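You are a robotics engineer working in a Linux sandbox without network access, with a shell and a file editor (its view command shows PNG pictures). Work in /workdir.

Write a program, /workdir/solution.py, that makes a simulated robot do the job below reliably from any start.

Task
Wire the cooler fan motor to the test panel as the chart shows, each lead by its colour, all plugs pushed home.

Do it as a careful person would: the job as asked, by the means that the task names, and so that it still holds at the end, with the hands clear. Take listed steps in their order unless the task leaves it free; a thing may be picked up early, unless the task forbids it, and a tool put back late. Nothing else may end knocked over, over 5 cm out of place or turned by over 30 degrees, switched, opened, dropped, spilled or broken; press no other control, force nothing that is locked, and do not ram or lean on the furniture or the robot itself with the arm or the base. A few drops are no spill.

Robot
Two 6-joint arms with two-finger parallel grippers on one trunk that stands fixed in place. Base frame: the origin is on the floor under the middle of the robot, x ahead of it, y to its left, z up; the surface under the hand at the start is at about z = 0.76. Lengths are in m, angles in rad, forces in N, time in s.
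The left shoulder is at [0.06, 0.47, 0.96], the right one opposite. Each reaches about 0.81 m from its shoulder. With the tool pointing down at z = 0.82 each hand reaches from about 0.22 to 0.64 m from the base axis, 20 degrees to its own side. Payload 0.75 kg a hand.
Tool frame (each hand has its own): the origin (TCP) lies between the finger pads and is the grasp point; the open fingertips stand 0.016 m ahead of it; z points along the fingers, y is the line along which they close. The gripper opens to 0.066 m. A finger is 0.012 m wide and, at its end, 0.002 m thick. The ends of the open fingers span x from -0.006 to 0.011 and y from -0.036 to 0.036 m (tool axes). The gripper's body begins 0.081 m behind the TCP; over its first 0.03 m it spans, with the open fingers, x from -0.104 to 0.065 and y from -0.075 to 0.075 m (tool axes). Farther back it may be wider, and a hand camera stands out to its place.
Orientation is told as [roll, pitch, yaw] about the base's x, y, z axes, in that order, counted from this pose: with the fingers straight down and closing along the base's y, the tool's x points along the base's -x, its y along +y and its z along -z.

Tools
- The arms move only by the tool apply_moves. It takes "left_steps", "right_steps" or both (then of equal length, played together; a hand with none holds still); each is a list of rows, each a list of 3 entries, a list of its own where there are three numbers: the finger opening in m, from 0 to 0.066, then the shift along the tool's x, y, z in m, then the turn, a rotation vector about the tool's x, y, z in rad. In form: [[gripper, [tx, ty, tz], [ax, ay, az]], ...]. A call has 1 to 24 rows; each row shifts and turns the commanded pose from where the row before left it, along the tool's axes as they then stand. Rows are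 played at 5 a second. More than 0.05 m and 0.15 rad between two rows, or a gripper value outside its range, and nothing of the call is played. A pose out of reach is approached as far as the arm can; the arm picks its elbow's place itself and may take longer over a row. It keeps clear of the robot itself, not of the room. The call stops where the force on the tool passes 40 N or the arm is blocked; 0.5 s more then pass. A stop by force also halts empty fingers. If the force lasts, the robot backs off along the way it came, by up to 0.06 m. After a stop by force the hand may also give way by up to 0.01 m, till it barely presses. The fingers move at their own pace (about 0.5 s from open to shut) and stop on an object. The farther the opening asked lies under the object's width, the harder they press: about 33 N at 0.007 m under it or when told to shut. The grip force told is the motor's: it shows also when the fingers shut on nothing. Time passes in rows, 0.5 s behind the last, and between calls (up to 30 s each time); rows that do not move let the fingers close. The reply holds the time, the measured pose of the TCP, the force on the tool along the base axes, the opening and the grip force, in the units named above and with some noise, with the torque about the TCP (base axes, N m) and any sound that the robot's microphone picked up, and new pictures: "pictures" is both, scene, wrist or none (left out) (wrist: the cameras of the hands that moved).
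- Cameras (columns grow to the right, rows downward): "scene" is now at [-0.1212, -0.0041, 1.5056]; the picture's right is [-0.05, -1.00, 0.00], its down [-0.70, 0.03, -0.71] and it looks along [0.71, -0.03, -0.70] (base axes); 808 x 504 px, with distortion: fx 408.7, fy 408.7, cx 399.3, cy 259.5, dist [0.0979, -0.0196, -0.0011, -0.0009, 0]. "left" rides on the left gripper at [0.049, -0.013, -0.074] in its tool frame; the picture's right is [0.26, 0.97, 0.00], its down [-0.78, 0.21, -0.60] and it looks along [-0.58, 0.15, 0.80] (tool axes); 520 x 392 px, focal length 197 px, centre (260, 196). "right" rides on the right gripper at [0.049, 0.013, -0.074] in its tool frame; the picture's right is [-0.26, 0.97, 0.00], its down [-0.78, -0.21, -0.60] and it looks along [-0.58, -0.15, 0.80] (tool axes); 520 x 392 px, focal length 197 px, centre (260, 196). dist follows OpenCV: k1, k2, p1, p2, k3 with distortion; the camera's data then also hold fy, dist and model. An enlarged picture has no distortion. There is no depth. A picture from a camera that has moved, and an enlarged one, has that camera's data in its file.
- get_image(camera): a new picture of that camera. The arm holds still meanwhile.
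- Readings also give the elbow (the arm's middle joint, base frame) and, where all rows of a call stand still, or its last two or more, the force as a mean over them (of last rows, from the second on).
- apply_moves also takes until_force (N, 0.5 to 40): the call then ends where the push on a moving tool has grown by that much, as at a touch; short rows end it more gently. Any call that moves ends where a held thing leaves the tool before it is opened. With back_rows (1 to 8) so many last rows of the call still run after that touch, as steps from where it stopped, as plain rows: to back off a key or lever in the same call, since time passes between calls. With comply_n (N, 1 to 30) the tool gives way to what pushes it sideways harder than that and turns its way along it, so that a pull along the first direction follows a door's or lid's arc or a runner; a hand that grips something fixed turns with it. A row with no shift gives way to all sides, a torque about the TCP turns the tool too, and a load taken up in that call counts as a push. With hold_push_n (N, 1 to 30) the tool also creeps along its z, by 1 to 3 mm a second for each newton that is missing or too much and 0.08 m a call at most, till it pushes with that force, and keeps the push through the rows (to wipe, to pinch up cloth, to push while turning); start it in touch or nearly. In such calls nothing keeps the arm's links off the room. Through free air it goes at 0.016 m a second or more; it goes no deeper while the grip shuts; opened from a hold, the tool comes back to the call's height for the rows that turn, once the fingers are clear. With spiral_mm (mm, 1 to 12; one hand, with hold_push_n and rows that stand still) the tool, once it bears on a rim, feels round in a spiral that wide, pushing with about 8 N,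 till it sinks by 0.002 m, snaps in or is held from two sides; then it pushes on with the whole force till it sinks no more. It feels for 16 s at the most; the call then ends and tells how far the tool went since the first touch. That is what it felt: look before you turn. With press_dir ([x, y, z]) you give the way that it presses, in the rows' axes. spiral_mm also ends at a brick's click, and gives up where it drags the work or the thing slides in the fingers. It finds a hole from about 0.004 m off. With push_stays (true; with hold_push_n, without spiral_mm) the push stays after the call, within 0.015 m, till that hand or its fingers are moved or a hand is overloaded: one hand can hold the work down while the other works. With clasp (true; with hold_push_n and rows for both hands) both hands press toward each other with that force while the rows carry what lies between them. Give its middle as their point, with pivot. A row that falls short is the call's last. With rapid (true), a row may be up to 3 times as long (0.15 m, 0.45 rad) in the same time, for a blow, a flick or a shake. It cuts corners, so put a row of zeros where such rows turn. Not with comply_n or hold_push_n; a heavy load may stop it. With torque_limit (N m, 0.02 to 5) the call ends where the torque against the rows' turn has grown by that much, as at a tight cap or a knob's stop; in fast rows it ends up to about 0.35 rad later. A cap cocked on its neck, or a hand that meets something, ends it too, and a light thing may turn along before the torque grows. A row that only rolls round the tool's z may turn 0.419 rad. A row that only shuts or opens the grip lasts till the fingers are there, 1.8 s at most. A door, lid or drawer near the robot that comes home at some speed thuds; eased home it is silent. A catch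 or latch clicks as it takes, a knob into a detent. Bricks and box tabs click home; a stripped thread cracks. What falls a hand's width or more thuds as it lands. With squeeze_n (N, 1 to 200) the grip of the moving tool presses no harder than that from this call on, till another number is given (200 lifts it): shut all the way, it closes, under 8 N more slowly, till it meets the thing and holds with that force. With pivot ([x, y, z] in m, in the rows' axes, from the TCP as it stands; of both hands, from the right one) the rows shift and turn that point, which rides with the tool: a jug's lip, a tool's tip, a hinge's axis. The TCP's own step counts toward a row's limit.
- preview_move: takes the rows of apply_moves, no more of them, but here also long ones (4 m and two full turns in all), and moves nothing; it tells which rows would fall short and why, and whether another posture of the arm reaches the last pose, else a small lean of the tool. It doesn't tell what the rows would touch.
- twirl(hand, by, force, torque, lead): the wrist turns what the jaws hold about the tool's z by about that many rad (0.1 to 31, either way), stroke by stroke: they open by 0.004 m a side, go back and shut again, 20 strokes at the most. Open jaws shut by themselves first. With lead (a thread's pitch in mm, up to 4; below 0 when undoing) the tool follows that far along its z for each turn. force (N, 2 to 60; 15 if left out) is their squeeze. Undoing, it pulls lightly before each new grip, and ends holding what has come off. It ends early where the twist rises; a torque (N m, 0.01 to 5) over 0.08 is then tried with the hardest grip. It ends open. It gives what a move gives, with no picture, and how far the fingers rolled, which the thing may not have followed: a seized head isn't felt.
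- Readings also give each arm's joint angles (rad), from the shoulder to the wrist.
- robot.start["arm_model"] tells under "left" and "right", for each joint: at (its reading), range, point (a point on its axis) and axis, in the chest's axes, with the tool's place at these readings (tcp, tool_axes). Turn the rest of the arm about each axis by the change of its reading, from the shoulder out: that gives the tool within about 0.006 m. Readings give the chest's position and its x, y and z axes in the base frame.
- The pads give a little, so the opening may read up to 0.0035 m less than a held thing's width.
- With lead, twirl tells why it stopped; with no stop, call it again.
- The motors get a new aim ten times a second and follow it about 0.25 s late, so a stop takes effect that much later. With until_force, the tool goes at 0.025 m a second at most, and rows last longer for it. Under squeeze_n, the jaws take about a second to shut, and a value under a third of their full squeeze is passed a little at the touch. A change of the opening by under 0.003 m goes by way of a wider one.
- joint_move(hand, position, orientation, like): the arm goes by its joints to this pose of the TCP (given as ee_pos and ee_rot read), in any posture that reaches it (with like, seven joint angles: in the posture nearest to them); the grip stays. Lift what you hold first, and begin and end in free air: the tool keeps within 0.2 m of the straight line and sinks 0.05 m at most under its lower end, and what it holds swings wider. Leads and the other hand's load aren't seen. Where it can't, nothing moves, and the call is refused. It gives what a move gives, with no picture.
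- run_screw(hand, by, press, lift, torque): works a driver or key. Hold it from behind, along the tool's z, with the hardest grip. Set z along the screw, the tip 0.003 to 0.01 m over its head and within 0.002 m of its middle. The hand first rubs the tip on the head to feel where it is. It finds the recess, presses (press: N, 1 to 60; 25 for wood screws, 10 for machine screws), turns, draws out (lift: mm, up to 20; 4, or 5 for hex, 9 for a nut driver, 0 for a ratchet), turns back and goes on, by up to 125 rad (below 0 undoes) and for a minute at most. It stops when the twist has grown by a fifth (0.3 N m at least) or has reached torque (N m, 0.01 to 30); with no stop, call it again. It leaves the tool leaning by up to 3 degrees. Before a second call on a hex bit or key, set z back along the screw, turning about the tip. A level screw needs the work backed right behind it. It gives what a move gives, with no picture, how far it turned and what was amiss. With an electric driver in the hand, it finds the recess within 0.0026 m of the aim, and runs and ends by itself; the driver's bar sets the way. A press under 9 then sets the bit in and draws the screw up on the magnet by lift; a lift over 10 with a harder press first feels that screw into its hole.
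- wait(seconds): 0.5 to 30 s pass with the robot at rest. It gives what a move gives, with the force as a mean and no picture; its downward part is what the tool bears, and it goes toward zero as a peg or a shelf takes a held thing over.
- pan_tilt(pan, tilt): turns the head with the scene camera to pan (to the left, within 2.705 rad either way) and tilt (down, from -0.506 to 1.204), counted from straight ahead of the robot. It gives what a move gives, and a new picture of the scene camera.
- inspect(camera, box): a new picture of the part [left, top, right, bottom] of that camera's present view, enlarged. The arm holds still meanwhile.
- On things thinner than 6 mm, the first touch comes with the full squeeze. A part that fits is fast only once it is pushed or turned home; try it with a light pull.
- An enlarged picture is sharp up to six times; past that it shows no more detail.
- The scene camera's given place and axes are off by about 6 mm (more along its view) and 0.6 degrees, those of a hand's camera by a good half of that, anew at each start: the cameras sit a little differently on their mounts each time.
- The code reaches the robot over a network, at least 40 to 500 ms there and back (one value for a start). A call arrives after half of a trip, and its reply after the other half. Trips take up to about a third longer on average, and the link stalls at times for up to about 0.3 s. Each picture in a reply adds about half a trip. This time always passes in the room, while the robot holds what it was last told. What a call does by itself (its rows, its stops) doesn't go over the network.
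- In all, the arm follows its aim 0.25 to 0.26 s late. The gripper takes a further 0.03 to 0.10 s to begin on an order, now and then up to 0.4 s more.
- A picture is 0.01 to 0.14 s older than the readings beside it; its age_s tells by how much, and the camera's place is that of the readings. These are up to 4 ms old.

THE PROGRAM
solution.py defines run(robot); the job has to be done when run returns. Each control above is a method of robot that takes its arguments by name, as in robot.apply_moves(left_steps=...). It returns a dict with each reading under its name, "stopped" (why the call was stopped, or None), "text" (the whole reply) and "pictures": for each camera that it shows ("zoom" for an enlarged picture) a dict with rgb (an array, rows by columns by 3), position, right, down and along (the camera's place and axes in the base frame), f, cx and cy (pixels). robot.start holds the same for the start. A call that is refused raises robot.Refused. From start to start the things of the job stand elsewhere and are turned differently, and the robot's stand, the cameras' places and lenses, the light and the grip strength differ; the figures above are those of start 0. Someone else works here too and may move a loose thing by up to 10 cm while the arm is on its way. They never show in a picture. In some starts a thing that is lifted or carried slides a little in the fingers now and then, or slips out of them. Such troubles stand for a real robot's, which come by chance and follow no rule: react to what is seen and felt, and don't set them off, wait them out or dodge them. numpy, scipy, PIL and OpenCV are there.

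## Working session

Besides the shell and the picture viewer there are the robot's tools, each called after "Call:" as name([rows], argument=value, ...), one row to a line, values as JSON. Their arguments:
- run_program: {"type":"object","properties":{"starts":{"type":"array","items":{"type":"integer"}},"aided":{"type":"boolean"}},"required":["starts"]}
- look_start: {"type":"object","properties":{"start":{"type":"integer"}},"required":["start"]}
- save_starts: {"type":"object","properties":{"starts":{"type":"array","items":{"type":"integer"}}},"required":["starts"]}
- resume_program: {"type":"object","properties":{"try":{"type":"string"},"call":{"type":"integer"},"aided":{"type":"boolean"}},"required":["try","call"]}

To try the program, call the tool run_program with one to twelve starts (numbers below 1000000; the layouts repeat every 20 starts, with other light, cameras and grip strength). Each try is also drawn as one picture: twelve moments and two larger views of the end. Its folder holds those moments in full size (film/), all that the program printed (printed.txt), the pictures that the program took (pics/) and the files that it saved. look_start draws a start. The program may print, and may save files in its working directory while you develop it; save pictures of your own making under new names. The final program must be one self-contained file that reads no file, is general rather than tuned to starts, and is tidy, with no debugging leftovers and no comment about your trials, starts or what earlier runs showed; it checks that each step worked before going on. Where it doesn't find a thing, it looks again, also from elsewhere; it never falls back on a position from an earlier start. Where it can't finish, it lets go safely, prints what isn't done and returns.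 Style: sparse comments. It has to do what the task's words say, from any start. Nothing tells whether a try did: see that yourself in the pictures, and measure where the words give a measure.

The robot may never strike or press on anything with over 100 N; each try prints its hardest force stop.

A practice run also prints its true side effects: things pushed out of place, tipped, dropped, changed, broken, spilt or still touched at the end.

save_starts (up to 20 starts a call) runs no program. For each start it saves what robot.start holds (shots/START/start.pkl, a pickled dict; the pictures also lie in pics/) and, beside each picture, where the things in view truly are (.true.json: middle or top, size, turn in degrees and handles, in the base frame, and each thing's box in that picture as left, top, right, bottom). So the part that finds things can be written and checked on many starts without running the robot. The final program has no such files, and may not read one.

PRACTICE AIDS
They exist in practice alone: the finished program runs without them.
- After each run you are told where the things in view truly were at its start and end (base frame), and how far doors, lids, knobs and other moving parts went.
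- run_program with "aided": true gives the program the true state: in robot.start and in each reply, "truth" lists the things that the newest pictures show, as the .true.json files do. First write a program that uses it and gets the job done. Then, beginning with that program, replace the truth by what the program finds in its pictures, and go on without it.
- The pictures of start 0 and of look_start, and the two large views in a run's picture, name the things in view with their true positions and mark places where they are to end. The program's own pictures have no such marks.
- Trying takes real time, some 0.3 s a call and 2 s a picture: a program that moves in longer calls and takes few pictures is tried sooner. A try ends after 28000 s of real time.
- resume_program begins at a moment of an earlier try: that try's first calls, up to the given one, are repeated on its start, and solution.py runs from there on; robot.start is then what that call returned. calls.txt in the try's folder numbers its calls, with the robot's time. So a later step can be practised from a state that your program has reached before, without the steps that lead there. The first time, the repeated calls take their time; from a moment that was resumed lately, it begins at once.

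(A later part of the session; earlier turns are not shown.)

```bash
cd /workdir; cat src/d_plan.py
```

```text
Plan = namedtuple('Plan', 'cost hand tilt skew plug socket')
TILTS = np.radians([10, 16, 21, 26, 31, 36])
SKEWS = np.radians([-36, -24, -12, 0, 12, 24, 36])
ROLLS = np.radians([-40, -30, -20, -10, 0, 10, 20, 30, 40])
JAW, RELEASE, HOVER, PIN = 0.026, 0.02, 0.07, TIP - HALF
# Before a socket the plug waits low and nose up, so that its wire stays off the robot's platform.
WAITING = dict(gap=0.025, rise=0.04, nose=0.2)
# To ease a unit back at a socket: how far to its left the fingers push, their opening, and how far ahead
# the socket must be for the loops to hang clear of the platform. No socket is shifted by more than LEEWAY.
EASING = {'START': (0.0, 0.038, 0.382), 'L': (-0.017, 0.0, 0.368), 'N': (0.017, 0.0, 0.368)}
LEEWAY = 0.038


def mesh(*values):
    return [a.ravel() for a in np.meshgrid(*values, indexing='ij')]


def flat(points, z=0.0):
    return points * [1, 1, 0] + np.multiply.outer(z, UP)


def grasp_pose(centre, yaw, tilt):
    """The tool with its fingertips on the table, to either side of a lying plug."""
    ahead = 0.006 * np.cos(tilt) + 0.016 * np.sin(tilt) - 0.007
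    height = 0.011 * np.sin(tilt) + 0.016 * np.cos(tilt)
    return flat(centre, TABLE + height) - np.asarray(ahead)[..., None] * heading(yaw), stance(yaw, tilt)


def usual_hold(tilt):
    p, rot = grasp_pose(np.zeros(3), 0.0, tilt)
    return Plug(apply(flip(rot), (TABLE + RADIUS) * UP - p), rot[..., 0, :], 0.0)


class Scout(Rig):
    """Finds the motor, the panel and the plugs."""

    def overlook(self, point, focal=1150):
        box = zoom_box(View(self.scene).project(point), self.scene, focal / self.scene['f'])
        return self.world.settle(View(self.robot.inspect(camera='scene', box=box)['pictures']['zoom']))

    def hidden(self, points, margin=0.0):
        """Whether the motor or the panel stands between the head camera and these points."""
        rays = self.views[0].place - points
        steps = np.arange(0, 0.27, 0.01)[:, None] * (rays / rays[..., 2:])[..., None, :]
        return self.distance(points[..., None, :] + steps).min(-1) < margin

    def locate(self, views, units=ROWS):
        """Brings the poses of the units up to date; tells whether their free sockets were all found."""
        discs, complete = [dark_discs(view) for view in views], True
        for name in units:
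            free = [socket for socket in ROWS[name][0] if socket not in self.seated]
            enough = min(len(free), max(3, len(free) - 2))
            found = [self.world.match(view, blobs, free) if self.located else {} for view, blobs in zip(views, discs)]
            if max(map(len, found)) < enough:
                rows = [find_row(view, blobs, name, free) for view, blobs in zip(views, discs) if len(blobs)]
                pose, hits = max(rows, key=lambda row: len(row[1]), default=(None, {}))
                if len(hits) >= max(enough, 2) and not (self.located and norm(pose[:2] - self.world.frame(name)[0][:2]) > 0.13):
                    self.world.reset(name, pose)
                    found = [self.world.match(view, blobs, free) for view, blobs in zip(views, discs)]
            complete &= max(map(len, found)) >= enough
            for i, view in enumerate(views):
                if len(found[i]) >= min(2, len(free)):
                    self.world.learn(view, found[i])
                    used = np.array(list(found[i].values())).reshape(-1, 1, 2)
                    discs[i] = discs[i][np.all(norm(discs[i][:, :2] - used) > 1, 0)]
        return complete

    def look(self):
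        for hand in HANDS:
            self.park(hand)
        for tilt, x in ((0.9, 0.42), (0.75, 0.55), (1.05, 0.35)):
            if self.scene is None:
                self.state = self.robot.pan_tilt(pan=0.0, tilt=tilt)
                self.scene = self.state['pictures']['scene']
            self.views = [self.overlook(np.array([x, y, TABLE])) for y in (0, 0.3, -0.3)]
            if self.locate(self.views) or self.located:
                self.located = True
                self.table = TableMap([self.world.settle(view) for view in self.views], self.hidden)
                return
            self.scene = None
        raise Setback('the sockets of the motor and the panel are not to be seen')

    def socketed(self, view, name):
        """Fits the plug that should sit in a socket."""
        inward = self.world.frame(name)[1]
        start = Plug(self.world.socket(name) - HALF * inward, inward, 0)
        fits = [fit_plug(view, look, start, level_frame(inward), [0.004, 0.003, 0.0003, 0.03, 0.005])
                for look in LOOKS[COLOUR[name]] if look != 'bleached']
        return max(fits, key=lambda fit: fit.score)

    def loose_plugs(self, colour, views, extra=0):
        found = [plug for view in views
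                 for plug in lying_plugs(view, LOOKS[colour][0], TableMap.LOW + 0.04, TableMap.HIGH - 0.04)
                 if plug.score > 0.6 and self.distance(plug.centre) > 0.008
                 and (view.hand or not self.hidden(plug.centre) and self.table.around(plug.centre) > 0.4)]
        plugs = []
        for plug in sorted(found, key=lambda plug: -plug.score):
            if all(norm(plug.centre - other.centre) > 0.011 for other in plugs):
                plugs.append(plug)
        return plugs[:len(set(CHART[colour]) - self.seated) + extra]

    def visit(self, hand, points, yaw, dip, far, cost):
        """Takes a picture from the best of these ways for a hand's camera to look at a point, if any will do."""
        rot = stance(yaw, np.pi / 2 - dip - 0.2 + 0 * yaw)
        eye = points - far[:, None] * (np.cos(dip) * heading(yaw) - np.sin(dip) * UP)
        q = self.solve(hand, eye - rot @ EYE[hand], rot)
        cost = (cost + self.strain(hand, q, 0.066) + penalty(self.clearance(hand, q, 0.066), 0.05, 8)
                + 0.3 * norm(q - self.joints(hand)))
        if not np.isfinite(cost.min()):
            return []
        self.travel(hand, q[cost.argmin()], opening=0.066)
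        return [self.glance(hand)]

    def calibrate(self, hand):
        """Shows the sockets to a hand's camera from several sides, to learn where that arm truly stands."""
        views = []
        for swing, dip, far in ((55, 38, 0.34), (25, 58, 0.27), (0, 48, 0.23)):
            origin, inward, left = self.world.frame('panel')
            more, turn, aside = mesh((0, 0.03, 0.06), np.radians([0, 10, 20]), (0.06, 0.1, 0.14))
            yaw = bearing(inward) - SIDE[hand] * (np.radians(swing) + turn)
            for view in self.visit(hand, origin + np.outer(SIDE[hand] * aside, left), yaw, np.radians(dip), far + more,
                                   5 * more + turn + 3 * np.abs(aside - 0.08)):
                views.append(view)
                self.sight(view, 3)
        for side in (1, -1) if views else ():
            corner, pixel, clarity = fingertip([self.world.settle(view) for view in views], side)
            if clarity > 0.42:
                self.world.learn_mount(views[-1], corner, pixel)
        self.park(hand)

    def search(self, colour):
        """Looks for a lead's loose plugs with the hands' cameras."""
        plugs = []
        for hand in HANDS:
            for x, y in ((0.26, 0.06), (0.28, 0.3), (0.5, 0.3)):
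                yaw, far = mesh(np.radians([0, -30, -60, -90]) * SIDE[hand], (0.26, 0.3, 0.34))
                views = self.visit(hand, np.array([x, SIDE[hand] * y, TABLE]), yaw, 1.2, far, 10 * far)
                plugs = self.loose_plugs(colour, views)
                if plugs:
                    break
            self.park(hand)
            if plugs:
                break
        return plugs

    def strays(self, colour, plug, views):
        """Where the views agree on another lead in the way of the fingers: distances aside of a plug, and heights."""
        s, t, h = mesh(np.arange(-0.034, 0.011, 0.002), np.arange(-0.016, 0.017, 0.002), np.arange(0.002, 0.045, 0.002))
        points = flat(plug.centre, TABLE) + np.stack([s, t, h], -1) @ level_frame(unit(flat(plug.axis)))
        found = np.zeros(len(points), bool)
        for other in set(CHART) - {colour, 'black'}:
            votes, vetoed = 0, False
            for view in views:
                pixels, blur = view.project(points), int(0.003 * view.scale(plug.centre)) | 1
                shown = view.shows(pixels) & ~view.behind_fingers(points, 0.002)
                there = sample(cv2.dilate(view.mask(other), np.ones((blur, blur))), pixels) > 0.5
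                votes, vetoed = votes + (shown & there) * (2 if view.hand else 1), vetoed | shown & ~there
            found |= (votes > 2) & ~vetoed & (s > -0.011 - 0.5 * h)
        return np.abs(t[found]), h[found]

    def sight(self, view, least):
        """Takes in the free sockets that a hand's camera shows."""
        found = self.world.match(view, dark_discs(view), [name for name in OWNER if name not in self.seated])
        if len(found) < least:
            return {}
        self.world.learn(view, found)
        return found


class Planner(Scout):
    """Chooses arm, grasp and posture."""

    def __init__(self, robot):
        super().__init__(robot)
        self.failed, self.undone, self.steps = [], dict.fromkeys(CHART, 0), dict.fromkeys(CHART, 0)

    def facing(self, name, held, roll, gap, rise=0.0, nose=0.0):
        """The tool with a held plug in line with a socket and its tip this far before the face."""
        _, inward, left = self.world.frame(name)
        rot = stance(bearing(inward), np.arcsin(held.axis[..., 2]), roll)
        rot = spin(-nose * left) @ between(apply(rot, held.axis), inward) @ rot
        return self.world.socket(name) - gap * inward + rise * UP - apply(rot, held.centre + TIP * held.axis), rot

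    def insertions(self, hand, name, held, roll):
        """The cost of each way into a socket, and the readings at which it begins."""
        seat, front, waiting = (self.solve(hand, *self.facing(name, held, roll, **where))
                                for where in (dict(gap=-PIN), dict(gap=0.024), WAITING))
        soft = np.maximum(self.softness(hand, seat, self.world.frame(name)[1]) / 0.003 - 1, 0)
        cost = (self.strain(hand, seat, RELEASE, close=True, skip=name) + 5 * soft ** 2
                + penalty(self.arms[hand].bend(seat), 1.2, 10)
                + sum(self.strain(hand, q, 0.01, close=True, skip=name) for q in (front, waiting)) / 2)
        return cost + 1.5 * roll ** 2 + 3 * np.maximum(norm(seat - waiting) + norm(seat - front) - 1.0, 0), waiting

    def grasps(self, hand, centre, yaw, tilt):
        """The cost of each way to grasp a lying plug, and the readings at which it begins."""
        p, rot = grasp_pose(centre, yaw, tilt)
        low, high = self.solve(hand, p, rot), self.solve(hand, p + HOVER * UP, rot)
        spheres = hand_spheres(JAW)
        centres = p[..., None, :] + spheres[:, :3] @ flip(rot)
        undersides = (centres - spheres[:, 3:] * UP)[..., 2:, :]
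        crowding = (self.table.may_be_filled(undersides) * ramp(undersides[..., 2], 0.88, 0.8)).max(-1)
        passing = self.distance(flat(centres[..., :2, :], SOCKET_Z), self.seated).min(-1)
        return (self.strain(hand, low, JAW, close=True) + self.strain(hand, high, JAW) / 2 + 4 * crowding
                + penalty(passing, 0.013, 12) + 3 * np.maximum(norm(high - low) - 0.7, 0)), high

    def entangled(self, colour, plug):
        """Whether other wires lie where the fingers close."""
        points = plug.centre + patch(range(-14, 10, 3), (-14, -11, -8, 8, 11, 14)) @ level_frame(plug.axis)[:2]
        return any(self.table.at(layer, points).sum() > 2 for other, layer in self.table.leads.items()
                   if other not in (colour, 'black'))

    def plan(self, plug, socket, hands=HANDS):
        """The best way to take a lying plug to a socket, or with no socket just to pick it up."""
        plans, dip = [], -np.arcsin(plug.axis[2])
        for hand in hands:
            tilt, skew = mesh(TILTS, SKEWS)
            cost, q = self.grasps(hand, plug.centre, bearing(plug.axis) + skew, tilt - dip)
            cost = cost + 4 * (tilt - 0.45) ** 2 + 6 * skew ** 2 + 0.1 * norm(q - self.rest(hand))
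            for old in self.failed:
                if old.hand == hand and norm(old.plug.centre - plug.centre) < 0.008:
                    cost += 1.5 + 2 * (np.abs(skew - old.skew) < 0.1)
            if socket:
                held_tilt, roll = mesh(TILTS, ROLLS)
                after, goal = self.insertions(hand, socket, usual_hold(held_tilt), roll)
                cost += np.where(tilt[:, None] == held_tilt, after + 0.04 * norm(q[:, None] - goal) ** 2, np.inf).min(1)
            i = cost.argmin()
            plans.append(Plan(cost[i], hand, tilt[i] - dip, skew[i], plug, socket))
        return min(plans, key=lambda plan: plan.cost)

    def mouth(self, name):
        """Where the wire leaves a plug in this socket."""
        return self.world.socket(name) - 0.045 * self.world.frame(name)[1]

    def spots(self):
        """Open places on the table, with a cost for how narrow each is."""
        x, y = mesh(np.arange(0.23, 0.56, 0.015), np.arange(-0.44, 0.45, 0.025))
        points = np.stack([x, y, 0 * x + TABLE + RADIUS], -1)
        taken = ~self.table.bare | np.any(list(self.table.leads.values()), 0)
        room = self.table.at(self.table.room(taken), points)
        keep = (self.table.around(points) > 0.6) & (self.distance(points, self.seated) > 0.045)
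        return points[keep], (penalty(room, 0.035, 4) + penalty(x - self.table.edge, 0.1, 8))[keep]

    def onward(self, centres, yaws, socket):
        """The cost of taking plugs that lay like this to a socket."""
        costs = []
        for hand, tilt in product(HANDS, TILTS[[2, 3, 4]]):
            after, goal = self.insertions(hand, socket, usual_hold(tilt), ROLLS)
            if np.isfinite(after.min()):
                cost, q = self.grasps(hand, centres, yaws, tilt + 0 * yaws)
                costs.append(cost + (after + 0.04 * norm(q[:, None] - goal) ** 2).min(1))
        return np.min(costs + [np.full(len(centres), np.inf)], 0)

    def sideways(self, name):
        """The direction along the faces from a socket toward the one at its lead's other end."""
        left = unit(sum(self.world.frame(owner)[2] for owner in ROWS))
        return left * np.sign((self.world.socket(PARTNER[name]) - self.world.socket(name)) @ left)

    def ends(self, colour):
        """A lead's free sockets in working order. A short lead between the units begins where there is
        less room, and at its other end when it has to be laid anew."""
        first, second = CHART[colour]
        run = self.world.socket(second) - self.world.socket(first)
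        if OWNER[first] != OWNER[second] and norm(run) < 0.15 and (run[0] < -0.045) != self.undone[colour] % 2:
            first, second = second, first
        return [name for name in (first, second) if name not in self.seated]

    def choose(self, colour, plugs, candidates):
        """The next step with a lead, if any; a plug that no arm can take to its socket is moved."""
        free, plans = self.ends(colour), []
        moving = 4 + 1.5 * self.steps[colour] if len(free) == 1 else 12
        for plug in candidates:
            doubt = 3 * self.entangled(colour, plug) + 4 * max(0.85 - plug.score, 0)
            side = np.cross(plug.axis, sum(other.centre - plug.centre for other in plugs)) @ UP
            for name in free + [None]:
                plan = self.plan(plug, name)
                extra = (side * self.sideways(name)[1] < 0) + 5.5 * (name != free[0]) if name else moving
                plans.append(plan._replace(cost=plan.cost + doubt + extra))
        return min((plan for plan in plans if np.isfinite(plan.cost)), key=lambda plan: plan.cost, default=None)

    def buries(self, colour, other):
        """Whether this lead's loop would come to lie over a loose plug of the other."""
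        name = CHART[colour][0]
        start, way = self.world.socket(name), self.sideways(name)
        width = (self.world.socket(PARTNER[name]) - start) @ way
        return any(-0.04 < (plug.centre - start) @ way < width + 0.04 and plug.centre[0] < start[0] + 0.02
                   for plug in self.loose_plugs(other, self.views))

    def front(self, points, depth):
        """These points, set at a depth before the faces of the motor and the panel."""
        points = flat(points, SOCKET_Z)
        ahead = np.arange(0.6, 0.2, -0.004)
        lines = points[..., None, :] * [0, 1, 1] + ahead[:, None] * [1, 0, 0]
        first = np.where(self.distance(lines) < depth, ahead, points[..., :1] - depth).min(-1)
        return points * [0, 1, 1] + first[..., None] * [1, 0, 0]

    def landings(self, colour, name, shift):
        """Places for a lead's free plug while the other goes into this socket, the best first."""
        start, way = self.world.socket(name), self.sideways(name)
        reach = np.arange(0.6 * LENGTH[colour], 0.05, -0.015)
        legs = np.array([(self.world.socket(taken) - start) @ way for taken in self.seated | {name}])
        cost = penalty(np.abs(reach[:, None] - 0.03 - legs), 0.08).sum(1) - 0.5 * reach
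        end = self.world.socket(PARTNER[name])
        points = end + (reach[np.argsort(cost)[:8], None] - abs(shift) / 2 - (end - start) @ way) * way
        points = self.front(points, np.clip(end[0] - self.table.edge - 0.06, 0.05, 0.075) + shift / 2)
        return np.maximum(points, [self.table.edge + 0.04, -np.inf, 0])

    def lift_spots(self, point, ahead):
        """Places over which to lift a lead whose plug was taken here, the best first."""
        behind = flat(point - 0.08 * ahead)
        return behind + np.linspace(0, 0.6, 5)[:, None] * (np.array([self.table.edge + 0.09, behind[1], 0]) - behind)

    def aloft(self, hand, colour, spots, yaw):
        """The readings at which a held lead's free plug hangs clear over one of the spots (the first if
        it can), and those at which that plug stands on the table."""
        index, turn, nose, height = mesh(range(len(spots)), np.radians(np.arange(-90, 91, 15)),
                                         np.radians(np.arange(20, 71, 10)), (0.09, 0.05))
        touch = TABLE + LENGTH[colour] + 0.07 - 0.055 * (1 - np.sin(nose))
        p = flat(spots[index], touch) + 0.06 * np.cos(nose)[:, None] * heading(yaw + turn)
        rot = stance(yaw + turn, np.arcsin(self.held[hand].axis[2]) + nose)
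        high, low = self.solve(hand, p + np.outer(height, UP), rot), self.solve(hand, p - 0.02 * UP, rot)
        cost = (self.strain(hand, high, 0.01) + self.strain(hand, low, 0.01) + 2 * turn ** 2 + 2 * (nose - 0.9) ** 2
                + 0.5 * index - 50 * height + 0.2 * norm(high - self.joints(hand)) ** 2 + norm(high - low) ** 2)
        if not np.isfinite(cost.min()):
            raise Setback(f'the {hand} arm cannot lift the {colour} lead clear')
        return high[cost.argmin()], low[cost.argmin()]

    def drawn_out(self, hand, colour, name, end):
        """The readings at which a held lead lies stretched from its other end past this socket."""
        (_, inward, left), held = self.world.frame(name), self.held[hand]
        p, rot = self.facing(name, held, 0.0, **WAITING)
        side = np.sign((p - end) @ left)
        spare = max(LENGTH[colour] - 0.08 - abs((p - end) @ left), 0)
        share, turn, rise, nose = mesh((1, 0.7, 0.4, 0), (0, 0.3, 0.6), (0.01, 0.03, 0.06), (0.2, 0.4, 0.6))
        q = self.solve(hand, p + np.outer(side * spare * share, left) + np.outer(rise, UP),
                       stance(bearing(inward) + side * turn, np.arcsin(held.axis[2]) + nose))
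        return q[np.argmin(self.strain(hand, q, 0.01) + 6 * (1 - share) - turn + 15 * rise - nose)]
```

```bash
cd /workdir; cat src/e_job.py
```

```text
class Job(Planner):
    """Picks the plugs up and pushes them home."""

    def __init__(self, robot):
        super().__init__(robot)
        self.hangs, self.misses = dict.fromkeys(CHART, 0), dict.fromkeys(CHART, 0)
        self.colour, self.shunned, self.places, self.cramped = None, [], {}, 2 * list(EASING)

    def spot(self, hand, colour, plug, reach):
        """Finds a lying plug again with the hand's camera."""
        view = self.zoom(hand, plug.centre, 1.6)
        plug = refind(view, colour, plug, reach)
        if plug is None:
            raise Setback(f'the {colour} plug is not where it was seen')
        return view, plug

    def touch_down(self, hand, p, rot):
        """Lowers the tool until it meets the table, which is expected at p."""
        for force in (6, 6, 9, 12):
            touched = self.line(hand, p - 0.012 * UP, rot, until_force=force)
            height = self.tool(hand)[0][2] - p[2]
            if touched and height < 0.002:
                break
        return height

    def examine(self, hand, colour):
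        """Measures how the plug sits between the fingers."""
        (p, rot), held = self.tool(hand), self.held[hand]
        view = self.zoom(hand, p + rot @ (held.centre + 0.012 * held.axis), 2.4)
        fit = held_plug(view, colour, held)
        if fit.score > max(0.5, min(held.score - 0.15, 0.7)):
            self.held[hand] = held = fit
        proud = HALF + (held.centre - [-0.006, 0, 0.016]) @ held.axis
        if not 0.001 < proud < 0.025 or not 0.05 < held.axis[2] < 0.75:
            raise Setback(f'the {colour} plug sits badly in the fingers')
        return view

    def pick(self, colour, plan):
        hand, plug = plan.hand, plan.plug

        def pose(rise):
            p, rot = grasp_pose(plug.centre, bearing(plug.axis) + plan.skew, plan.tilt)
            return p + rise * UP, rot

        self.travel(hand, self.solve(hand, *pose(HOVER)), opening=JAW)
        views = list(self.views)
        for reach in (0.025, 0.012, 0.012):
            view, plug = self.spot(hand, colour, plug, reach)
            views.append(view)
            turned = abs(plug.axis[2] - plan.plug.axis[2]) > 0.07
            if turned:
                better = self.plan(plug, plan.socket, [hand])
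                plan = better if np.isfinite(better.cost) else plan._replace(plug=plug)
            if reach < 0.02 and not turned:
                break
            self.line(hand, *pose(0.024))
        aside, height = self.strays(colour, plug, views)
        if self.misses[colour] < 4 and np.sum(aside < np.where(height > 0.021, 0.001, 0.007)) > 10:
            self.shunned.append(plug.centre)
            raise Setback(f'another lead lies across the {colour} plug')
        if len(aside) > 12:
            # Shut fingers pass between the wires, and part them as they open.
            self.line(hand, *pose(0.05))
            self.grip(hand, 0.002)
            self.line(hand, *pose(plug.centre[2] - TABLE + RADIUS + 0.005), pace=0.3)
            self.grip(hand, 0.019 + 0.017 * abs(np.tan(plan.skew)))
        elif norm(self.tool(hand)[0] - pose(0.024)[0]) > 0.003:
            self.line(hand, *pose(0.016))
        if self.touch_down(hand, *pose(0)) > 0.008:
            raise Setback('the fingers came down on something')
        self.grip(hand, 0.0)
        self.hold(hand, colour, usual_hold(plan.tilt - np.arcsin(plug.axis[2])))
        self.line(hand, *pose(0.045))
        self.examine(hand, colour)

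    def hold(self, hand, colour, plug):
        if not 0.0075 < self.width(hand) < 0.0118:
            raise Setback(f'the fingers did not close on the {colour} plug alone')
        self.held[hand] = plug

    def unplug(self, name, latched=True):
        """Draws a plug out of its socket; tells which hand has it."""
        colour, hold = COLOUR[name], usual_hold(0.45)
        ways = {hand: self.insertions(hand, name, hold, ROLLS) for hand in HANDS}
        hand = min(HANDS, key=lambda hand: ways[hand][0].min())
        cost, q = ways[hand]
        if not np.isfinite(cost.min()):
            raise Setback(f'no hand can get at the plug in {name}')
        roll, inward = ROLLS[cost.argmin()], self.world.frame(name)[1]
        self.travel(hand, q[cost.argmin()], opening=RELEASE + 0.004)
        for rise in (0.03, 0.016):
            self.line(hand, *self.facing(name, hold, roll, -PIN, rise))
            view = self.zoom(hand, self.world.socket(name) - HALF * inward, 1.6)
            plug = self.socketed(view, name)
            if plug.score > 0.5:
                self.world.loosen(OWNER[name], [0.001, 0.001, 0.005])
                self.world.learn(view, {name: view.project(plug.centre + HALF * inward)}, 0.0006)
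        self.line(hand, *self.facing(name, hold, roll, -PIN), pace=0.3)
        self.grip(hand, 0.0)
        self.hold(hand, colour, hold)
        popped = self.pull(hand, name)
        self.world.loosen(OWNER[name], [0.004, 0.002, 0.03])
        if latched and not popped:
            self.let_go(hand, RELEASE)
            raise Setback(f'the plug did not come out of {name}')
        self.seated.discard(name)
        self.back_off(hand, 0.035)
        self.heard.clear()
        self.examine(hand, colour)
        return hand

    def lay(self, hand, colour):
        """Puts the held plug down where it can be taken to its socket."""
        held, free = self.held[hand], self.ends(colour)
        anchor, here = self.anchor(colour), self.tool(hand)[0]
        centres, cost = self.spots()
        cost += (25 if anchor is None and not self.hangs[colour] else 5) * norm(centres - here)
        if anchor is not None:
            cost += penalty(LENGTH[colour] - norm(centres - anchor), 0.13, 30)
        index, yaw = mesh(np.argsort(cost)[:120], np.radians(np.arange(-150, 151, 30)))
        tilt = np.clip(np.arcsin(held.axis[2]), 0.1, 0.7)
        own, q = self.grasps(hand, centres[index], yaw, tilt + 0 * yaw)
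        cost = cost[index] + own + 0.2 * norm(q - self.joints(hand)) ** 2
        few = np.argsort(cost)[:500]
        i = few[np.argmin(cost[few] + np.minimum(self.onward(centres[index[few]], yaw[few], free[0]), 20))]
        if np.isfinite(cost[i]):
            self.travel(hand, q[i], anchor=anchor)
            self.touch_down(hand, *grasp_pose(centres[index[i]], yaw[i], tilt))
        self.let_go(hand)

    def let_go(self, hand, opening=JAW):
        self.grip(hand, opening)
        p, rot = self.tool(hand)
        self.line(hand, p - 0.03 * rot[:, 2] + 0.025 * UP)

    def anchor(self, colour):
        return next((self.mouth(name) for name in CHART[colour] if name in self.seated), None)

    def hang(self, hand, colour, name, shift):
        """Carries a lead hanging free, and lays it out from near its second socket past its first."""
        p, rot = self.tool(hand)
        ahead = unit(flat(rot @ self.held[hand].axis))
        lifts = flat(p + 0.04 * np.array([-ahead, 0 * ahead, unit(flat(self.arms[hand].shoulder - p))]), TABLE + 0.15)
        self.line(hand, lifts[np.minimum(self.arms[hand].slack(self.solve(hand, lifts, rot)), 0.1).argmax()], pace=1.0)
        high, low = self.aloft(hand, colour, self.lift_spots(p, ahead), bearing(ahead))
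        self.travel(hand, low)
        self.glide(hand, high, 0.25)
        high, low = self.aloft(hand, colour, self.landings(colour, name, shift), bearing(self.world.frame(name)[1]))
        self.travel(hand, high, pace=0)
        self.glide(hand, low, 0)
        self.glide(hand, self.drawn_out(hand, colour, name, self.tool(hand)[0]), 0.6)

    def approach(self, hand, name):
        """The roll with which to enter a socket, and the readings at which to wait before it."""
        cost, q = self.insertions(hand, name, self.held[hand], ROLLS)
        i = np.argmin(cost + 0.04 * norm(q - self.joints(hand)) ** 2)
        if not np.isfinite(cost[i]):
            raise Setback(f'the plug cannot be brought to {name} as it is held')
        return ROLLS[i], q[i]

    def aim(self, hand, colour, name, roll, gap, reach):
        """Holds the plug just before a socket and measures both; tells whether the socket was seen."""
        # The farther out the camera sits, the more its own finger hides, and the hand steps aside for it.
        out = abs(EYE[hand][1] + self.world.x[self.world.part[hand, 'mount']][1])
        aside = 2.3 * max(out - 0.012, 0) - 0.11 * (gap + 0.01)
        for more in (0, 0.007):
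            p, rot = self.facing(name, self.held[hand], roll, gap)
            self.line(hand, p - SIDE[hand] * (aside + more) * rot[:, 1], rot)
            view = self.examine(hand, colour)
            centre, share = fit_disc(view, self.world.socket(name), self.world.frame(name)[2], reach)
            if share > 0.25:
                self.world.learn(view, {name: view.project(centre)}, 0.0004)
                return True
        return False

    def tip(self, hand, name):
        """Where the held plug's tip stands from a socket: inward, to the left and up."""
        (p, rot), held = self.tool(hand), self.held[hand]
        return level_frame(self.world.frame(name)[1]) @ (p + rot @ (held.centre + TIP * held.axis) - self.world.socket(name))

    def nudge(self, hand, name, ahead, astray, load=None):
        """Steps along a socket's axis and back toward it, adding load to the push; gives the push then read.
        In free air, a joint that turns back is helped across its friction."""
        frame, jac = level_frame(self.world.frame(name)[1]), self.arms[hand].jacobian(self.joints(hand))
        change = np.linalg.solve(jac, np.r_[np.r_[ahead, -0.8 * astray] @ frame, 0, 0, 0])
        if load is None:
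            way = np.sign(change)
            change += way * np.maximum(self.FRICTION / 4 - way * self.lag[hand], 0) * ramp(way * change, 0.0005, 0.0015)
        else:
            change += load * frame[0] @ jac[:3] / self.STIFFNESS
        reply = self.shift_aim(hand, change)
        return np.inf if reply['stopped'] else -frame[0] @ reply[hand + '_force']

    def relax(self, hand, slack):
        self.shift_aim(hand, np.clip(slack, -self.FRICTION, self.FRICTION) - self.lag[hand])

    def regrip(self, hand, name):
        """Lets a half-entered plug line itself up with its socket."""
        held, drop = self.held[hand], 0.0
        self.grip(hand, 0.015)
        self.grip(hand, 0.0)
        while self.width(hand) < 0.0075 and drop < 0.008:
            self.grip(hand, 0.015)
            self.line(hand, self.tool(hand)[0] - 0.005 * UP, pace=0.3)
            self.grip(hand, 0.0)
            drop += 0.005
        rot, level = self.tool(hand)[1], np.array([1, 0, 1])
        self.hold(hand, COLOUR[name], Plug(held.centre + drop * rot[2] * level, unit(self.world.frame(name)[1] @ rot * level), 0))

    def creep(self, hand, name, roll, offset):
        """Brings the tip up to the face, the more slowly the farther it is off its line."""
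        self.line(hand, *self.facing(name, self.held[hand], roll, 0.011), pace=0.3)
        for _ in range(20):
            tip = self.tip(hand, name)
            astray = tip[1:] - offset
            if tip[0] > -0.003 or self.nudge(hand, name, 0.0007 + 0.0018 * ramp(norm(astray), 0.0018, 0.0005), astray) > 20:
                break

    def push(self, hand, name, offset):
        """Feeds the pin in, steering the hand back on the axis at every step; tells whether it snapped home."""
        slack, mark = self.lag[hand], len(self.heard)
        idle = min(-self.world.frame(name)[1] @ self.state[hand + '_force'], 15)
        tip, origin, free, stuck, eased, met = self.tip(hand, name), np.zeros(3), 1.0, 0, False, 0.0
        for _ in range(45):
            inside = tip[0] > 0.003
            astray = tip[1:] - np.clip(tip[1:], -0.0015, 0.0015) if inside else tip[1:] - offset
            load = (1 - free) * (2.5 if inside else 1.5 if stuck < 3 else 0)
            force = self.nudge(hand, name, 0.0005 + 0.002 * free, astray, load) - idle
            before, tip = tip, self.tip(hand, name) - origin
            free = ramp(tip[0] - before[0], 0.0003, 0.002)
            stuck += free < 0.5
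            if 'snap' in self.heard[mark:]:
                break
            # A pin that enters goes on under a growing push; one on the rim stops dead, but may slip in when eased.
            if tip[0] < 0.003 and (stuck > 5 or force > 10):
                self.relax(hand, slack)
                before, tip, stuck, force = tip, self.tip(hand, name) - origin, 2, 0.0
                if tip[0] < before[0] + 0.0006:
                    return False
            met = tip[0] if force < 3.5 else met
            entered = eased or tip[0] > max(0.006, met + 0.0025)
            if entered and not eased and (force > 13.5 or tip[0] > PIN):
                self.relax(hand, slack)
                self.regrip(hand, name)
                tip, eased, free = np.array([min(tip[0], 0.009), 0, 0]), True, 0.0
                origin = self.tip(hand, name) - tip
            elif force > (24 if entered else 17) or tip[0] > PIN + 0.004 or norm(tip[1:]) > 0.005:
                break
        self.relax(hand, slack)
        return self.heard[mark:][-1:] == ['snap']

    def pull(self, hand, name):
        """Draws the held plug back a little in the same way; tells whether it popped free."""
        self.relax(hand, np.zeros(6))
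        origin, mark, tip, free = self.tip(hand, name), len(self.heard), np.zeros(3), 0.0
        for _ in range(16):
            force = self.nudge(hand, name, -0.0005 - 0.001 * free, tip[1:] - np.clip(tip[1:], -0.001, 0.001), 2.5 * (free - 1))
            before, tip = tip, self.tip(hand, name) - origin
            free = ramp(before[0] - tip[0], 0.0003, 0.002)
            if 'pop' in self.heard[mark:] or abs(force) > 28 or tip[0] < -0.011:
                break
        self.relax(hand, self.lag[hand])
        return 'pop' in self.heard[mark:]

    def back_off(self, hand, distance):
        p, rot = self.tool(hand)
        self.line(hand, p - distance * rot @ self.held[hand].axis, pace=0.3)

    def insert(self, hand, colour, name):
        roll, q = self.approach(hand, name)
        self.travel(hand, q, pace=0.7, anchor=self.anchor(colour), berth=0.02)
        self.world.loosen(OWNER[name], [0.001, 0.001, 0.005])
        self.sight(self.glance(hand), 1)
        offsets = patch(np.arange(-2, 2.1, 0.2), np.arange(-1.7, 2.4, 0.2))
        odds = np.exp(-(norm(offsets - [0, 0.0003]) / 0.0015) ** 2)
        for _ in range(6):
            seen = [self.aim(hand, colour, name, roll, gap, reach) for gap, reach in ((0.024, 0.008), (0.014, 0.004))]
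            if not any(seen):
                self.world.loosen(OWNER[name], [0.02, 0.02, 0.05])
                raise Setback(f'{name} is not where it was seen')
            self.creep(hand, name, roll, offsets[odds.argmax()])
            home, missed = self.push(hand, name, offsets[odds.argmax()]), self.tip(hand, name)[1:]
            self.world.loosen(OWNER[name], [0.001, 0.001, 0.01])
            if home:
                self.seated.add(name)
                self.let_go(hand, RELEASE)
                return
            odds *= 1 - 0.8 * np.exp(-(norm(offsets - missed) / 0.0011) ** 2)
            self.back_off(hand, 0.03)
            self.world.loosen(OWNER[name], [0.002, 0.002, 0.02])
        raise Setback(f'the {colour} plug did not go into {name}')

    def make_room(self, name):
        """Eases a unit back a little if the loops would hang against the robot's platform; tells whether it did."""
        beside, opening, roomy = EASING[name]
        frame, start = level_frame(self.world.frame(name)[1]), self.world.socket(name)
        along, aside, _ = frame @ (start - self.places[name])
        wanted = min(roomy - start[0], LEEWAY, np.sqrt(max(LEEWAY ** 2 - aside ** 2, 0)) - along)
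        if wanted < 0.008:
            return False
        tilt, roll = mesh(np.radians([25, 32, 39, 46]), np.radians([-20, -10, 0, 10, 20]))
        rot = stance(bearing(frame[0]) + 0 * tilt, tilt, roll)
        p = start + [0, beside, 0.014] @ frame - rot @ [-0.006, 0, 0.016]
        ways = []
        for hand in HANDS:
            low, high = self.solve(hand, p, rot), self.solve(hand, p + [-0.025, 0, 0.05] @ frame, rot)
            cost = (self.strain(hand, low, opening, close=True) + self.strain(hand, high, opening) + 12 * roll ** 2
                    + 1000 * self.softness(hand, low, frame[0]))
            ways.append((cost.min(), hand, cost.argmin(), high))
        cost, hand, i, high = min(ways)
        if not np.isfinite(cost):
            return False
        self.travel(hand, high[i], opening=opening, berth=0.02)
        self.line(hand, p[i] - 0.012 * frame[0], rot[i], pace=0.4)
        slack, tip, free = self.lag[hand], frame @ (self.tool(hand)[0] - p[i]), 1.0
        for _ in range(50):
            astray = tip[1:] - np.clip(tip[1:], -0.003, 0.003) * (tip[0] > -0.003)
            force = self.nudge(hand, name, 0.0005 + 0.0025 * free, astray, 2 * (1 - free))
            before, tip = tip, frame @ (self.tool(hand)[0] - p[i])
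            free = ramp(tip[0] - before[0], 0.0003, 0.002)
            if tip[0] > wanted - 0.003 or max(force, norm(self.state[hand + '_force'])) > 31 or norm(tip[1:]) > 0.011:
                break
        self.relax(hand, slack)
        self.world.loosen(OWNER[name], [0.02, 0.012, 0.1])
        self.world.update(lambda x: self.world.socket(name, x), start + max(tip[0], 0) * frame[0], 0.004)
        self.line(hand, self.tool(hand)[0] + [-0.02, 0, 0.05] @ frame)
        return True

    def audit(self):
        """Strikes off plugs that have left their sockets; after a stray pop, gives the one that stands out most."""
        popped, self.heard = 'pop' in self.heard, []
        empty = {name for view in self.views for name in self.world.match(view, dark_discs(view), sorted(self.seated))
                 if self.socketed(view, name).score < 0.5}
        gone = {name for name in empty
                if popped or len(self.loose_plugs(COLOUR[name], self.views, 1)) > len(self.ends(COLOUR[name]))}
        self.seated -= gone
        if gone or not popped or not self.seated:
            return None

        def depth(name):
            plug = max((self.socketed(view, name) for view in self.views), key=lambda plug: plug.score)
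            return (plug.centre - self.world.socket(name)) @ plug.axis if plug.score > 0.4 else 0
        return min(self.seated, key=depth)

    def advance(self, colour):
        """Does the next thing that this lead needs."""
        plugs = self.loose_plugs(colour, self.views) or self.search(colour)
        open_plugs = [plug for plug in plugs
                      if self.misses[colour] > 3 or all(norm(plug.centre - point) > 0.012 for point in self.shunned)]
        plan = self.choose(colour, plugs, open_plugs)
        taken = [name for name in CHART[colour] if name in self.seated]
        if taken and (plan is None or self.misses[colour] % 4 == 3):
            hand, stays = self.unplug(taken[0]), False
            self.undone[colour] += 1
            name = self.ends(colour)[0]
        elif plan is None:
            raise Setback(f'no hand can get at a loose {colour} plug')
        else:
            self.failed.append(plan)
            self.pick(colour, plan)
            hand, name = self.failed.pop().hand, plan.socket
            if name is None:
                return self.lay(hand, colour)
            offsets = [plug.centre - self.mouth(name) for plug in plugs if plug is not plan.plug]
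            stays = taken or any(offset @ self.sideways(name) > 0.06 and norm(offset) < 0.9 * LENGTH[colour]
                                 for offset in offsets)
        if not stays:
            self.approach(hand, name)
            self.hang(hand, colour, name, (0, 0.03, -0.02)[self.hangs[colour] % 3])
            self.hangs[colour] += 1
        self.insert(hand, colour, name)

    def recover(self):
        """Puts down what a hand still holds, and lifts the hands off the table."""
        for hand in HANDS:
            try:
                if self.held[hand]:
                    self.lay(hand, self.colour)
                elif self.tool(hand)[0][2] < 0.83:
                    self.let_go(hand)
            except Setback as trouble:
                print(trouble)
                self.grip(hand, JAW)

    def next_lead(self):
        """A lead that is begun comes first, then one that lies where the next loop will go."""
        todo = [colour for colour in CHART if self.ends(colour) and self.steps[colour] < 12]
        todo.sort(key=lambda colour: (len(self.ends(colour)), self.misses[colour] // 3))
        if todo and len(self.ends(todo[0])) == 2 and todo[0] != self.colour:
            todo.sort(key=lambda other, first=todo[0]: other == first or not self.buries(first, other))
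        return todo[0] if todo else None

    def step(self):
        """Does the next part of the job that the last look calls for; tells whether there was one."""
        while self.cramped:
            if self.make_room(self.cramped.pop(0)):
                return True
        shaky = self.audit()
        self.colour = colour = COLOUR[shaky] if shaky else self.next_lead()
        if shaky:
            self.insert(self.unplug(shaky, latched=False), colour, shaky)
        elif colour:
            self.steps[colour] += 1
            self.misses[colour] += 1
            self.advance(colour)
            self.misses[colour], self.shunned, self.failed = 0, [], []
        return colour is not None

    def work(self):
        untried = list(HANDS)
        for _ in range(50):
            try:
                self.look()
                if untried:
                    while untried:
                        self.calibrate(untried.pop(0))
                    continue
                self.places = self.places or {name: self.world.socket(name) for name in OWNER}
                if not self.step():
                    return
            except Setback as trouble:
                print(trouble)
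                self.recover()


def run(robot):
    job = Job(robot)
    job.work()
    for colour, names in CHART.items():
        for name in names:
            if name not in job.seated:
                print(f'Not done: the {colour} lead is not plugged into {name}.')
```

```bash
cd /workdir; ls runs/021_start122 runs/021_start122/film; cat dev/ts.sh; cat dev/end.py; cat dev/lg.py | head -40; cat runs/021_start122/printed.txt | head -30; grep -c . runs/021_start122/trace.txt
```

```text
runs/021_start122:
calls.txt
film
film.png
log.pkl
pics
printed.txt
solution.py
trace.txt

runs/021_start122/film:
00_0s.png
01_40s.png
02_97s.png
03_143s.png
04_202s.png
05_288s.png
06_445s.png
07_622s.png
08_772s.png
09_904s.png
10_1118s.png
11_1242s.png
#!/bin/sh
# short trace: ts.sh run from to
awk -v a=${2:-20} -v b=${3:-99999} '$1+0>=a && $1+0<=b' /workdir/runs/$1/trace.txt | grep -v "  locate\|fingertip\|force on the tool changed\|choose\|  tip \[\|held_plug\|fit_disc\|sight\|audit\|> look\|> insert\|None snap\|  approach (\|loose_plugs\|TRUTH\|PEEK \(lifted\|hanging\|waiting\|above\|down\)\|> recover\|  spot (\|socketed" | grep -v "\(pick\|insert\|hang\|unplug\) SETBACK" | sed 's/(view, [a-z]*, Plug([^)]*))//; s/touch_down ([a-z]*, \[[^]]*\], R)/td/; s/Plan(//; s/Plug(//; s/  */ /g; s/\[ /[/g' | cut -c1-${W:-110}
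import sys,glob; sys.path.insert(0,'dev')
from lg import *
ims=[]
for d in sorted(glob.glob('runs/%s_*'%sys.argv[1])):
    if len(sys.argv)>4 and d[14:] not in sys.argv[4:]: continue
    st,L=load(d[5:]); idx=[i+1 for i,(n,k,r) in enumerate(L) if n=='inspect' and k.get('camera')=='scene']
    w=[(L[i-1][1]['box'][2]-L[i-1][1]['box'][0]) for i in idx]
    j=[n for n in range(len(idx)-2) if idx[n+2]==idx[n]+2][-1]
    ims.append((pic(L,idx[j]),d[14:]))
mont(ims,int(sys.argv[2]),int(sys.argv[3]))
import pickle,cv2,numpy as np,sys
def load(run):
    import glob
    d=glob.glob(f'/workdir/runs/{run}')[0] if '_' in run else None
    s,L=pickle.load(open(d+'/log.pkl','rb')); return s,L
def pic(L,i):
    p=list(L[i-1][2]['pictures'].values())[0]; return cv2.imdecode(p['rgb'],1)[:,:,::-1].copy()
def mont(ims,cols,w,out='/workdir/pics/a.png'):
    h=max(int(i.shape[0]*w/i.shape[1]) for i,_ in ims); T=[]
    for i,t in ims:
        c=np.zeros((h,w,3),np.uint8); j=cv2.resize(i,(w,int(i.shape[0]*w/i.shape[1])),interpolation=cv2.INTER_AREA); c[:j.shape[0]]=j; cv2.putText(c,str(t),(3,14),0,0.5,(0,255,0),1); T.append(c)
    while len(T)%cols: T.append(T[0]*0)
    cv2.imwrite(out,np.vstack([np.hstack(T[k:k+cols]) for k in range(0,len(T),cols)]))
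if __name__=='__main__':
    cols,w=int(sys.argv[1]),int(sys.argv[2]); ims=[]
    for a in sys.argv[3:]:
        if '_' in a: s,L=load(a); name=a[9:]
        elif '-' in a:
            lo,hi=map(int,a.split('-')); ims+=[(pic(L,i),f'{name}:{i}') for i in range(lo,min(hi,len(L))+1) if not isinstance(L[i-1][2],str) and L[i-1][2]['pictures']]
        else: ims.append((pic(L,int(a)),f'{name}:{a}'))
    mont(ims,cols,w)
the fingers did not close on the black plug alone
the fingers did not close on the black plug alone
the fingers did not close on the black plug alone
642
```

```bash
cd /workdir; grep "LEAD\|UNITS\|TRUTH" runs/021_start122/trace.txt | cut -c1-200 | head -40; dev/ts.sh 021_start122 0 700 | cut -c1-170 | head -150
```

```text
   6   TRUTH bla(387,-303,6|90) bla(426,-284,6|90) blu(411,299,6|90) blu(453,310,6|90) red(247,-231,6|90) red(290,-240,6|90) yel(243,293,6|90) yel(286,298,6|90)
  23   TRUTH bla(387,-303,6|90) bla(426,-284,6|90) blu(411,299,6|90) blu(453,310,6|90) red(247,-231,6|90) red(290,-240,6|90) yel(243,293,6|90) yel(286,298,6|90)
  54   TRUTH bla(387,-303,6|90) bla(426,-284,6|90) blu(411,299,6|90) blu(453,310,6|90) red(247,-231,6|90) red(290,-240,6|90) yel(243,293,6|90) yel(286,298,6|90)
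  83   TRUTH bla(387,-303,6|90) bla(426,-284,6|90) blu(411,299,6|90) blu(453,310,6|90) red(247,-231,6|90) red(290,-240,6|90) yel(243,293,6|90) yel(286,298,6|90)
 106   TRUTH bla(387,-303,6|90) bla(426,-284,6|90) blu(411,299,6|90) blu(453,310,6|90) red(247,-231,6|90) red(290,-240,6|90) yel(243,293,6|90) yel(286,298,6|90)
 134   TRUTH bla(387,-303,6|90) bla(426,-284,6|90) blu(411,299,6|90) blu(453,310,6|90) red(247,-231,6|90) red(290,-240,6|90) yel(243,293,6|90) yel(286,298,6|90)
 178   TRUTH bla(387,-303,6|90) bla(426,-284,6|90) blu(411,299,6|90) blu(453,310,6|90) red(247,-231,6|90) red(290,-240,6|90) yel(278,-30,6|90) yel(333,186,42|90)
 215   TRUTH bla(387,-303,6|90) bla(426,-284,6|90) blu(411,299,6|90) blu(453,310,6|90) red(247,-231,6|90) red(290,-240,6|90) yel(333,186,42|90) yel(341,-101,42|90)
 260   TRUTH bla(387,-303,6|90) bla(426,-284,6|90) blu(278,-40,6|90) blu(335,146,42|91) red(247,-231,6|90) red(290,-240,6|90) yel(333,186,42|90) yel(341,-101,42|90)
 298   TRUTH bla(387,-303,6|90) bla(426,-284,6|90) blu(335,146,42|90) blu(343,-59,42|89) red(247,-231,6|90) red(290,-240,6|90) yel(333,186,42|90) yel(341,-101,42|90)
 344   TRUTH bla(286,113,6|90) bla(346,25,42|89) blu(335,146,42|90) blu(343,-59,42|90) red(247,-231,6|90) red(290,-240,6|90) yel(333,186,42|90) yel(341,-101,42|90)
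 390   TRUTH bla(330,103,30|118) bla(346,25,42|90) blu(337,144,42|90) blu(343,-59,42|90) red(247,-231,6|90) red(290,-240,6|90) yel(334,184,42|90) yel(341,-101,42|90)
 455   TRUTH bla(326,27,6|90) bla(331,105,9|74) blu(340,142,42|90) blu(343,-59,42|90) red(247,-231,6|90) red(290,-240,6|90) yel(336,182,42|90) yel(341,-101,42|90)
 511   TRUTH bla(281,30,6|90) bla(327,88,8|77) blu(342,141,42|91) blu(343,-59,42|90) red(247,-231,6|90) red(290,-240,6|90) yel(337,181,42|90) yel(341,-101,42|90)
 552   TRUTH bla(281,30,6|90) bla(327,88,8|77) blu(342,141,42|91) blu(343,-59,42|90) red(325,-205,6|90) red(341,-143,42|91) yel(337,181,42|90) yel(341,-101,42|90)
 591   TRUTH bla(281,30,6|90) bla(327,88,8|77) blu(342,141,42|91) blu(343,-59,42|90) red(339,-185,42|90) red(341,-143,42|91) yel(337,181,42|90) yel(341,-101,42|90)
 643   TRUTH bla(275,-11,7|81) bla(346,102,42|90) blu(342,141,42|91) blu(343,-59,42|90) red(339,-185,42|90) red(341,-143,42|91) yel(337,181,42|90) yel(341,-101,42|90)
 685   TRUTH bla(346,25,42|89) bla(346,101,42|90) blu(342,141,42|91) blu(343,-59,42|90) red(339,-185,42|90) red(341,-143,42|91) yel(337,181,42|90) yel(341,-101,42|90)
 685   UNITS coo(419,149|-84)
 685   LEAD red (193,-178,11) (193,-145,9) (315,-184,42) (317,-142,42)
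 685   LEAD yel (208,142,55) (243,-60,38) (314,178,42) (317,-100,42)
 685   LEAD blu (174,70,11) (181,29,-3) (318,138,41) (319,-58,42)
 685   LEAD bla (204,114,63) (207,117,52) (322,26,42) (322,99,42)
 6 > calibrate (left)
 13 > calibrate (right)
 23 > make_room (START)
 54 > make_room (L)
 83 > make_room (N)
 100 ! stopped in row 2 (right hand): the arm was blocked (hand on something outside); the commanded pose is n
 106 > make_room (START)
 106 > make_room (L)
 106 > make_room (N)
 134 next_lead () -> yellow
 134 > pick (yellow, 0.8 left t16 s0 [298.5 299.4 765.8],[0.1 -1. 0. ],0.94) RUN))
 139 td -> -0.0012
 142 > hang (left, yellow, RUN, 0)
 172 push (left, RUN, [-0. 0.0003]) -> True
 178 next_lead () -> yellow
 178 > pick (yellow, 0.5 right t26 s0 [284.4 -29.3 765.8],[0.31 -0.95 -0. ],1.00) OUT))
 183 td -> -0.0032
 209 push (right, OUT, [-0. 0.0003]) -> True
 215 next_lead () -> blue
 215 > pick (blue, 0.8 left t21 s0 [463.2 310.8 765.8],[0.23 -0.97 0. ],0.94) START))
 221 td -> -0.0011
 224 > hang (left, blue, START, 0)
 254 push (left, START, [-0. 0.0003]) -> True
 260 next_lead () -> blue
 260 > pick (blue, 3.4 right t26 s0 [283.3 -38.7 765.8],[0.24 -0.97 -0. ],0.98) 2.5 uF))
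 266 td -> -0.0020
 292 push (right, 2.5 uF, [-0. 0.0003]) -> True
 298 next_lead () -> black
 298 > pick (black, 1.9 right t31 s0 [431.3 -289.1 765.9],[-0.45 0.89 -0. ],0.99) N))
 304 td -> -0.0020
 307 > hang (right, black, N, 0)
 338 push (right, N, [-0. 0.0003]) -> True
 344 next_lead () -> black
 344 > pick (black, 0.8 left t31 s12 [291.4 110.4 765.8],[0.91 0.42 -0. ],0.96) COM))
 349 td -> -0.0023
 376 > regrip (left, COM)
 384 regrip SETBACK the fingers did not close on the black plug alone
 384 push SETBACK the fingers did not close on the black plug alone
 390 next_lead () -> black
 390 > search (black)
 393 > unplug (N)
 408 ! None pop 
 409 pull (left, N) -> True
 411 > hang (left, black, COM, 0.0300)
 441 > regrip (left, COM)
 449 regrip SETBACK the fingers did not close on the black plug alone
 449 push SETBACK the fingers did not close on the black plug alone
 455 next_lead () -> black
 455 > pick (black, 1.6 left t31 s12 [330.5 26.2 765.9],[0.76 -0.65 0. ],0.95) COM))
 461 td -> -0.0019
 464 > hang (left, black, COM, -0.0200)
 497 > regrip (left, COM)
 505 regrip SETBACK the fingers did not close on the black plug alone
 505 push SETBACK the fingers did not close on the black plug alone
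 511 next_lead () -> red
 511 > pick (red, 2.1 right t26 s24 [250.1 -235.6 765.8],[0.21 0.98 0. ],0.98) IN))
 516 td -> -0.0014
 546 push (right, IN, [-0. 0.0003]) -> True
 552 next_lead () -> red
 552 > pick (red, 1.3 right t26 s12 [327.4 -206.6 765.8],[0.99 -0.15 -0. ],1.00) L))
 557 td -> -0.0016
 585 push (right, L, [-0. 0.0003]) -> True
 591 next_lead () -> black
 591 > pick (black, 1.4 left t21 s0 [286.7 31. 765.9],[0.25 -0.97 -0. ],0.93) COM))
 596 td -> -0.0015
 599 > hang (left, black, COM, 0)
 628 > regrip (left, COM)
 637 push (left, COM, [-0. 0.0003]) -> True
 643 next_lead () -> black
 643 > pick (black, 0.8 left t26 s12 [282.7 -11.2 765.9],[-0.14 -0.99 -0. ],0.90) N))
 652 td -> -0.0021
 679 push (left, N, [-0. 0.0003]) -> True
 685 UNITS coo(419,149|-84)
 685 LEAD red (193,-178,11) (193,-145,9) (315,-184,42) (317,-142,42)
 685 LEAD yel (208,142,55) (243,-60,38) (314,178,42) (317,-100,42)
 685 LEAD blu (174,70,11) (181,29,-3) (318,138,41) (319,-58,42)
 685 LEAD bla (204,114,63) (207,117,52) (322,26,42) (322,99,42)
 685 next_lead () -> None
```

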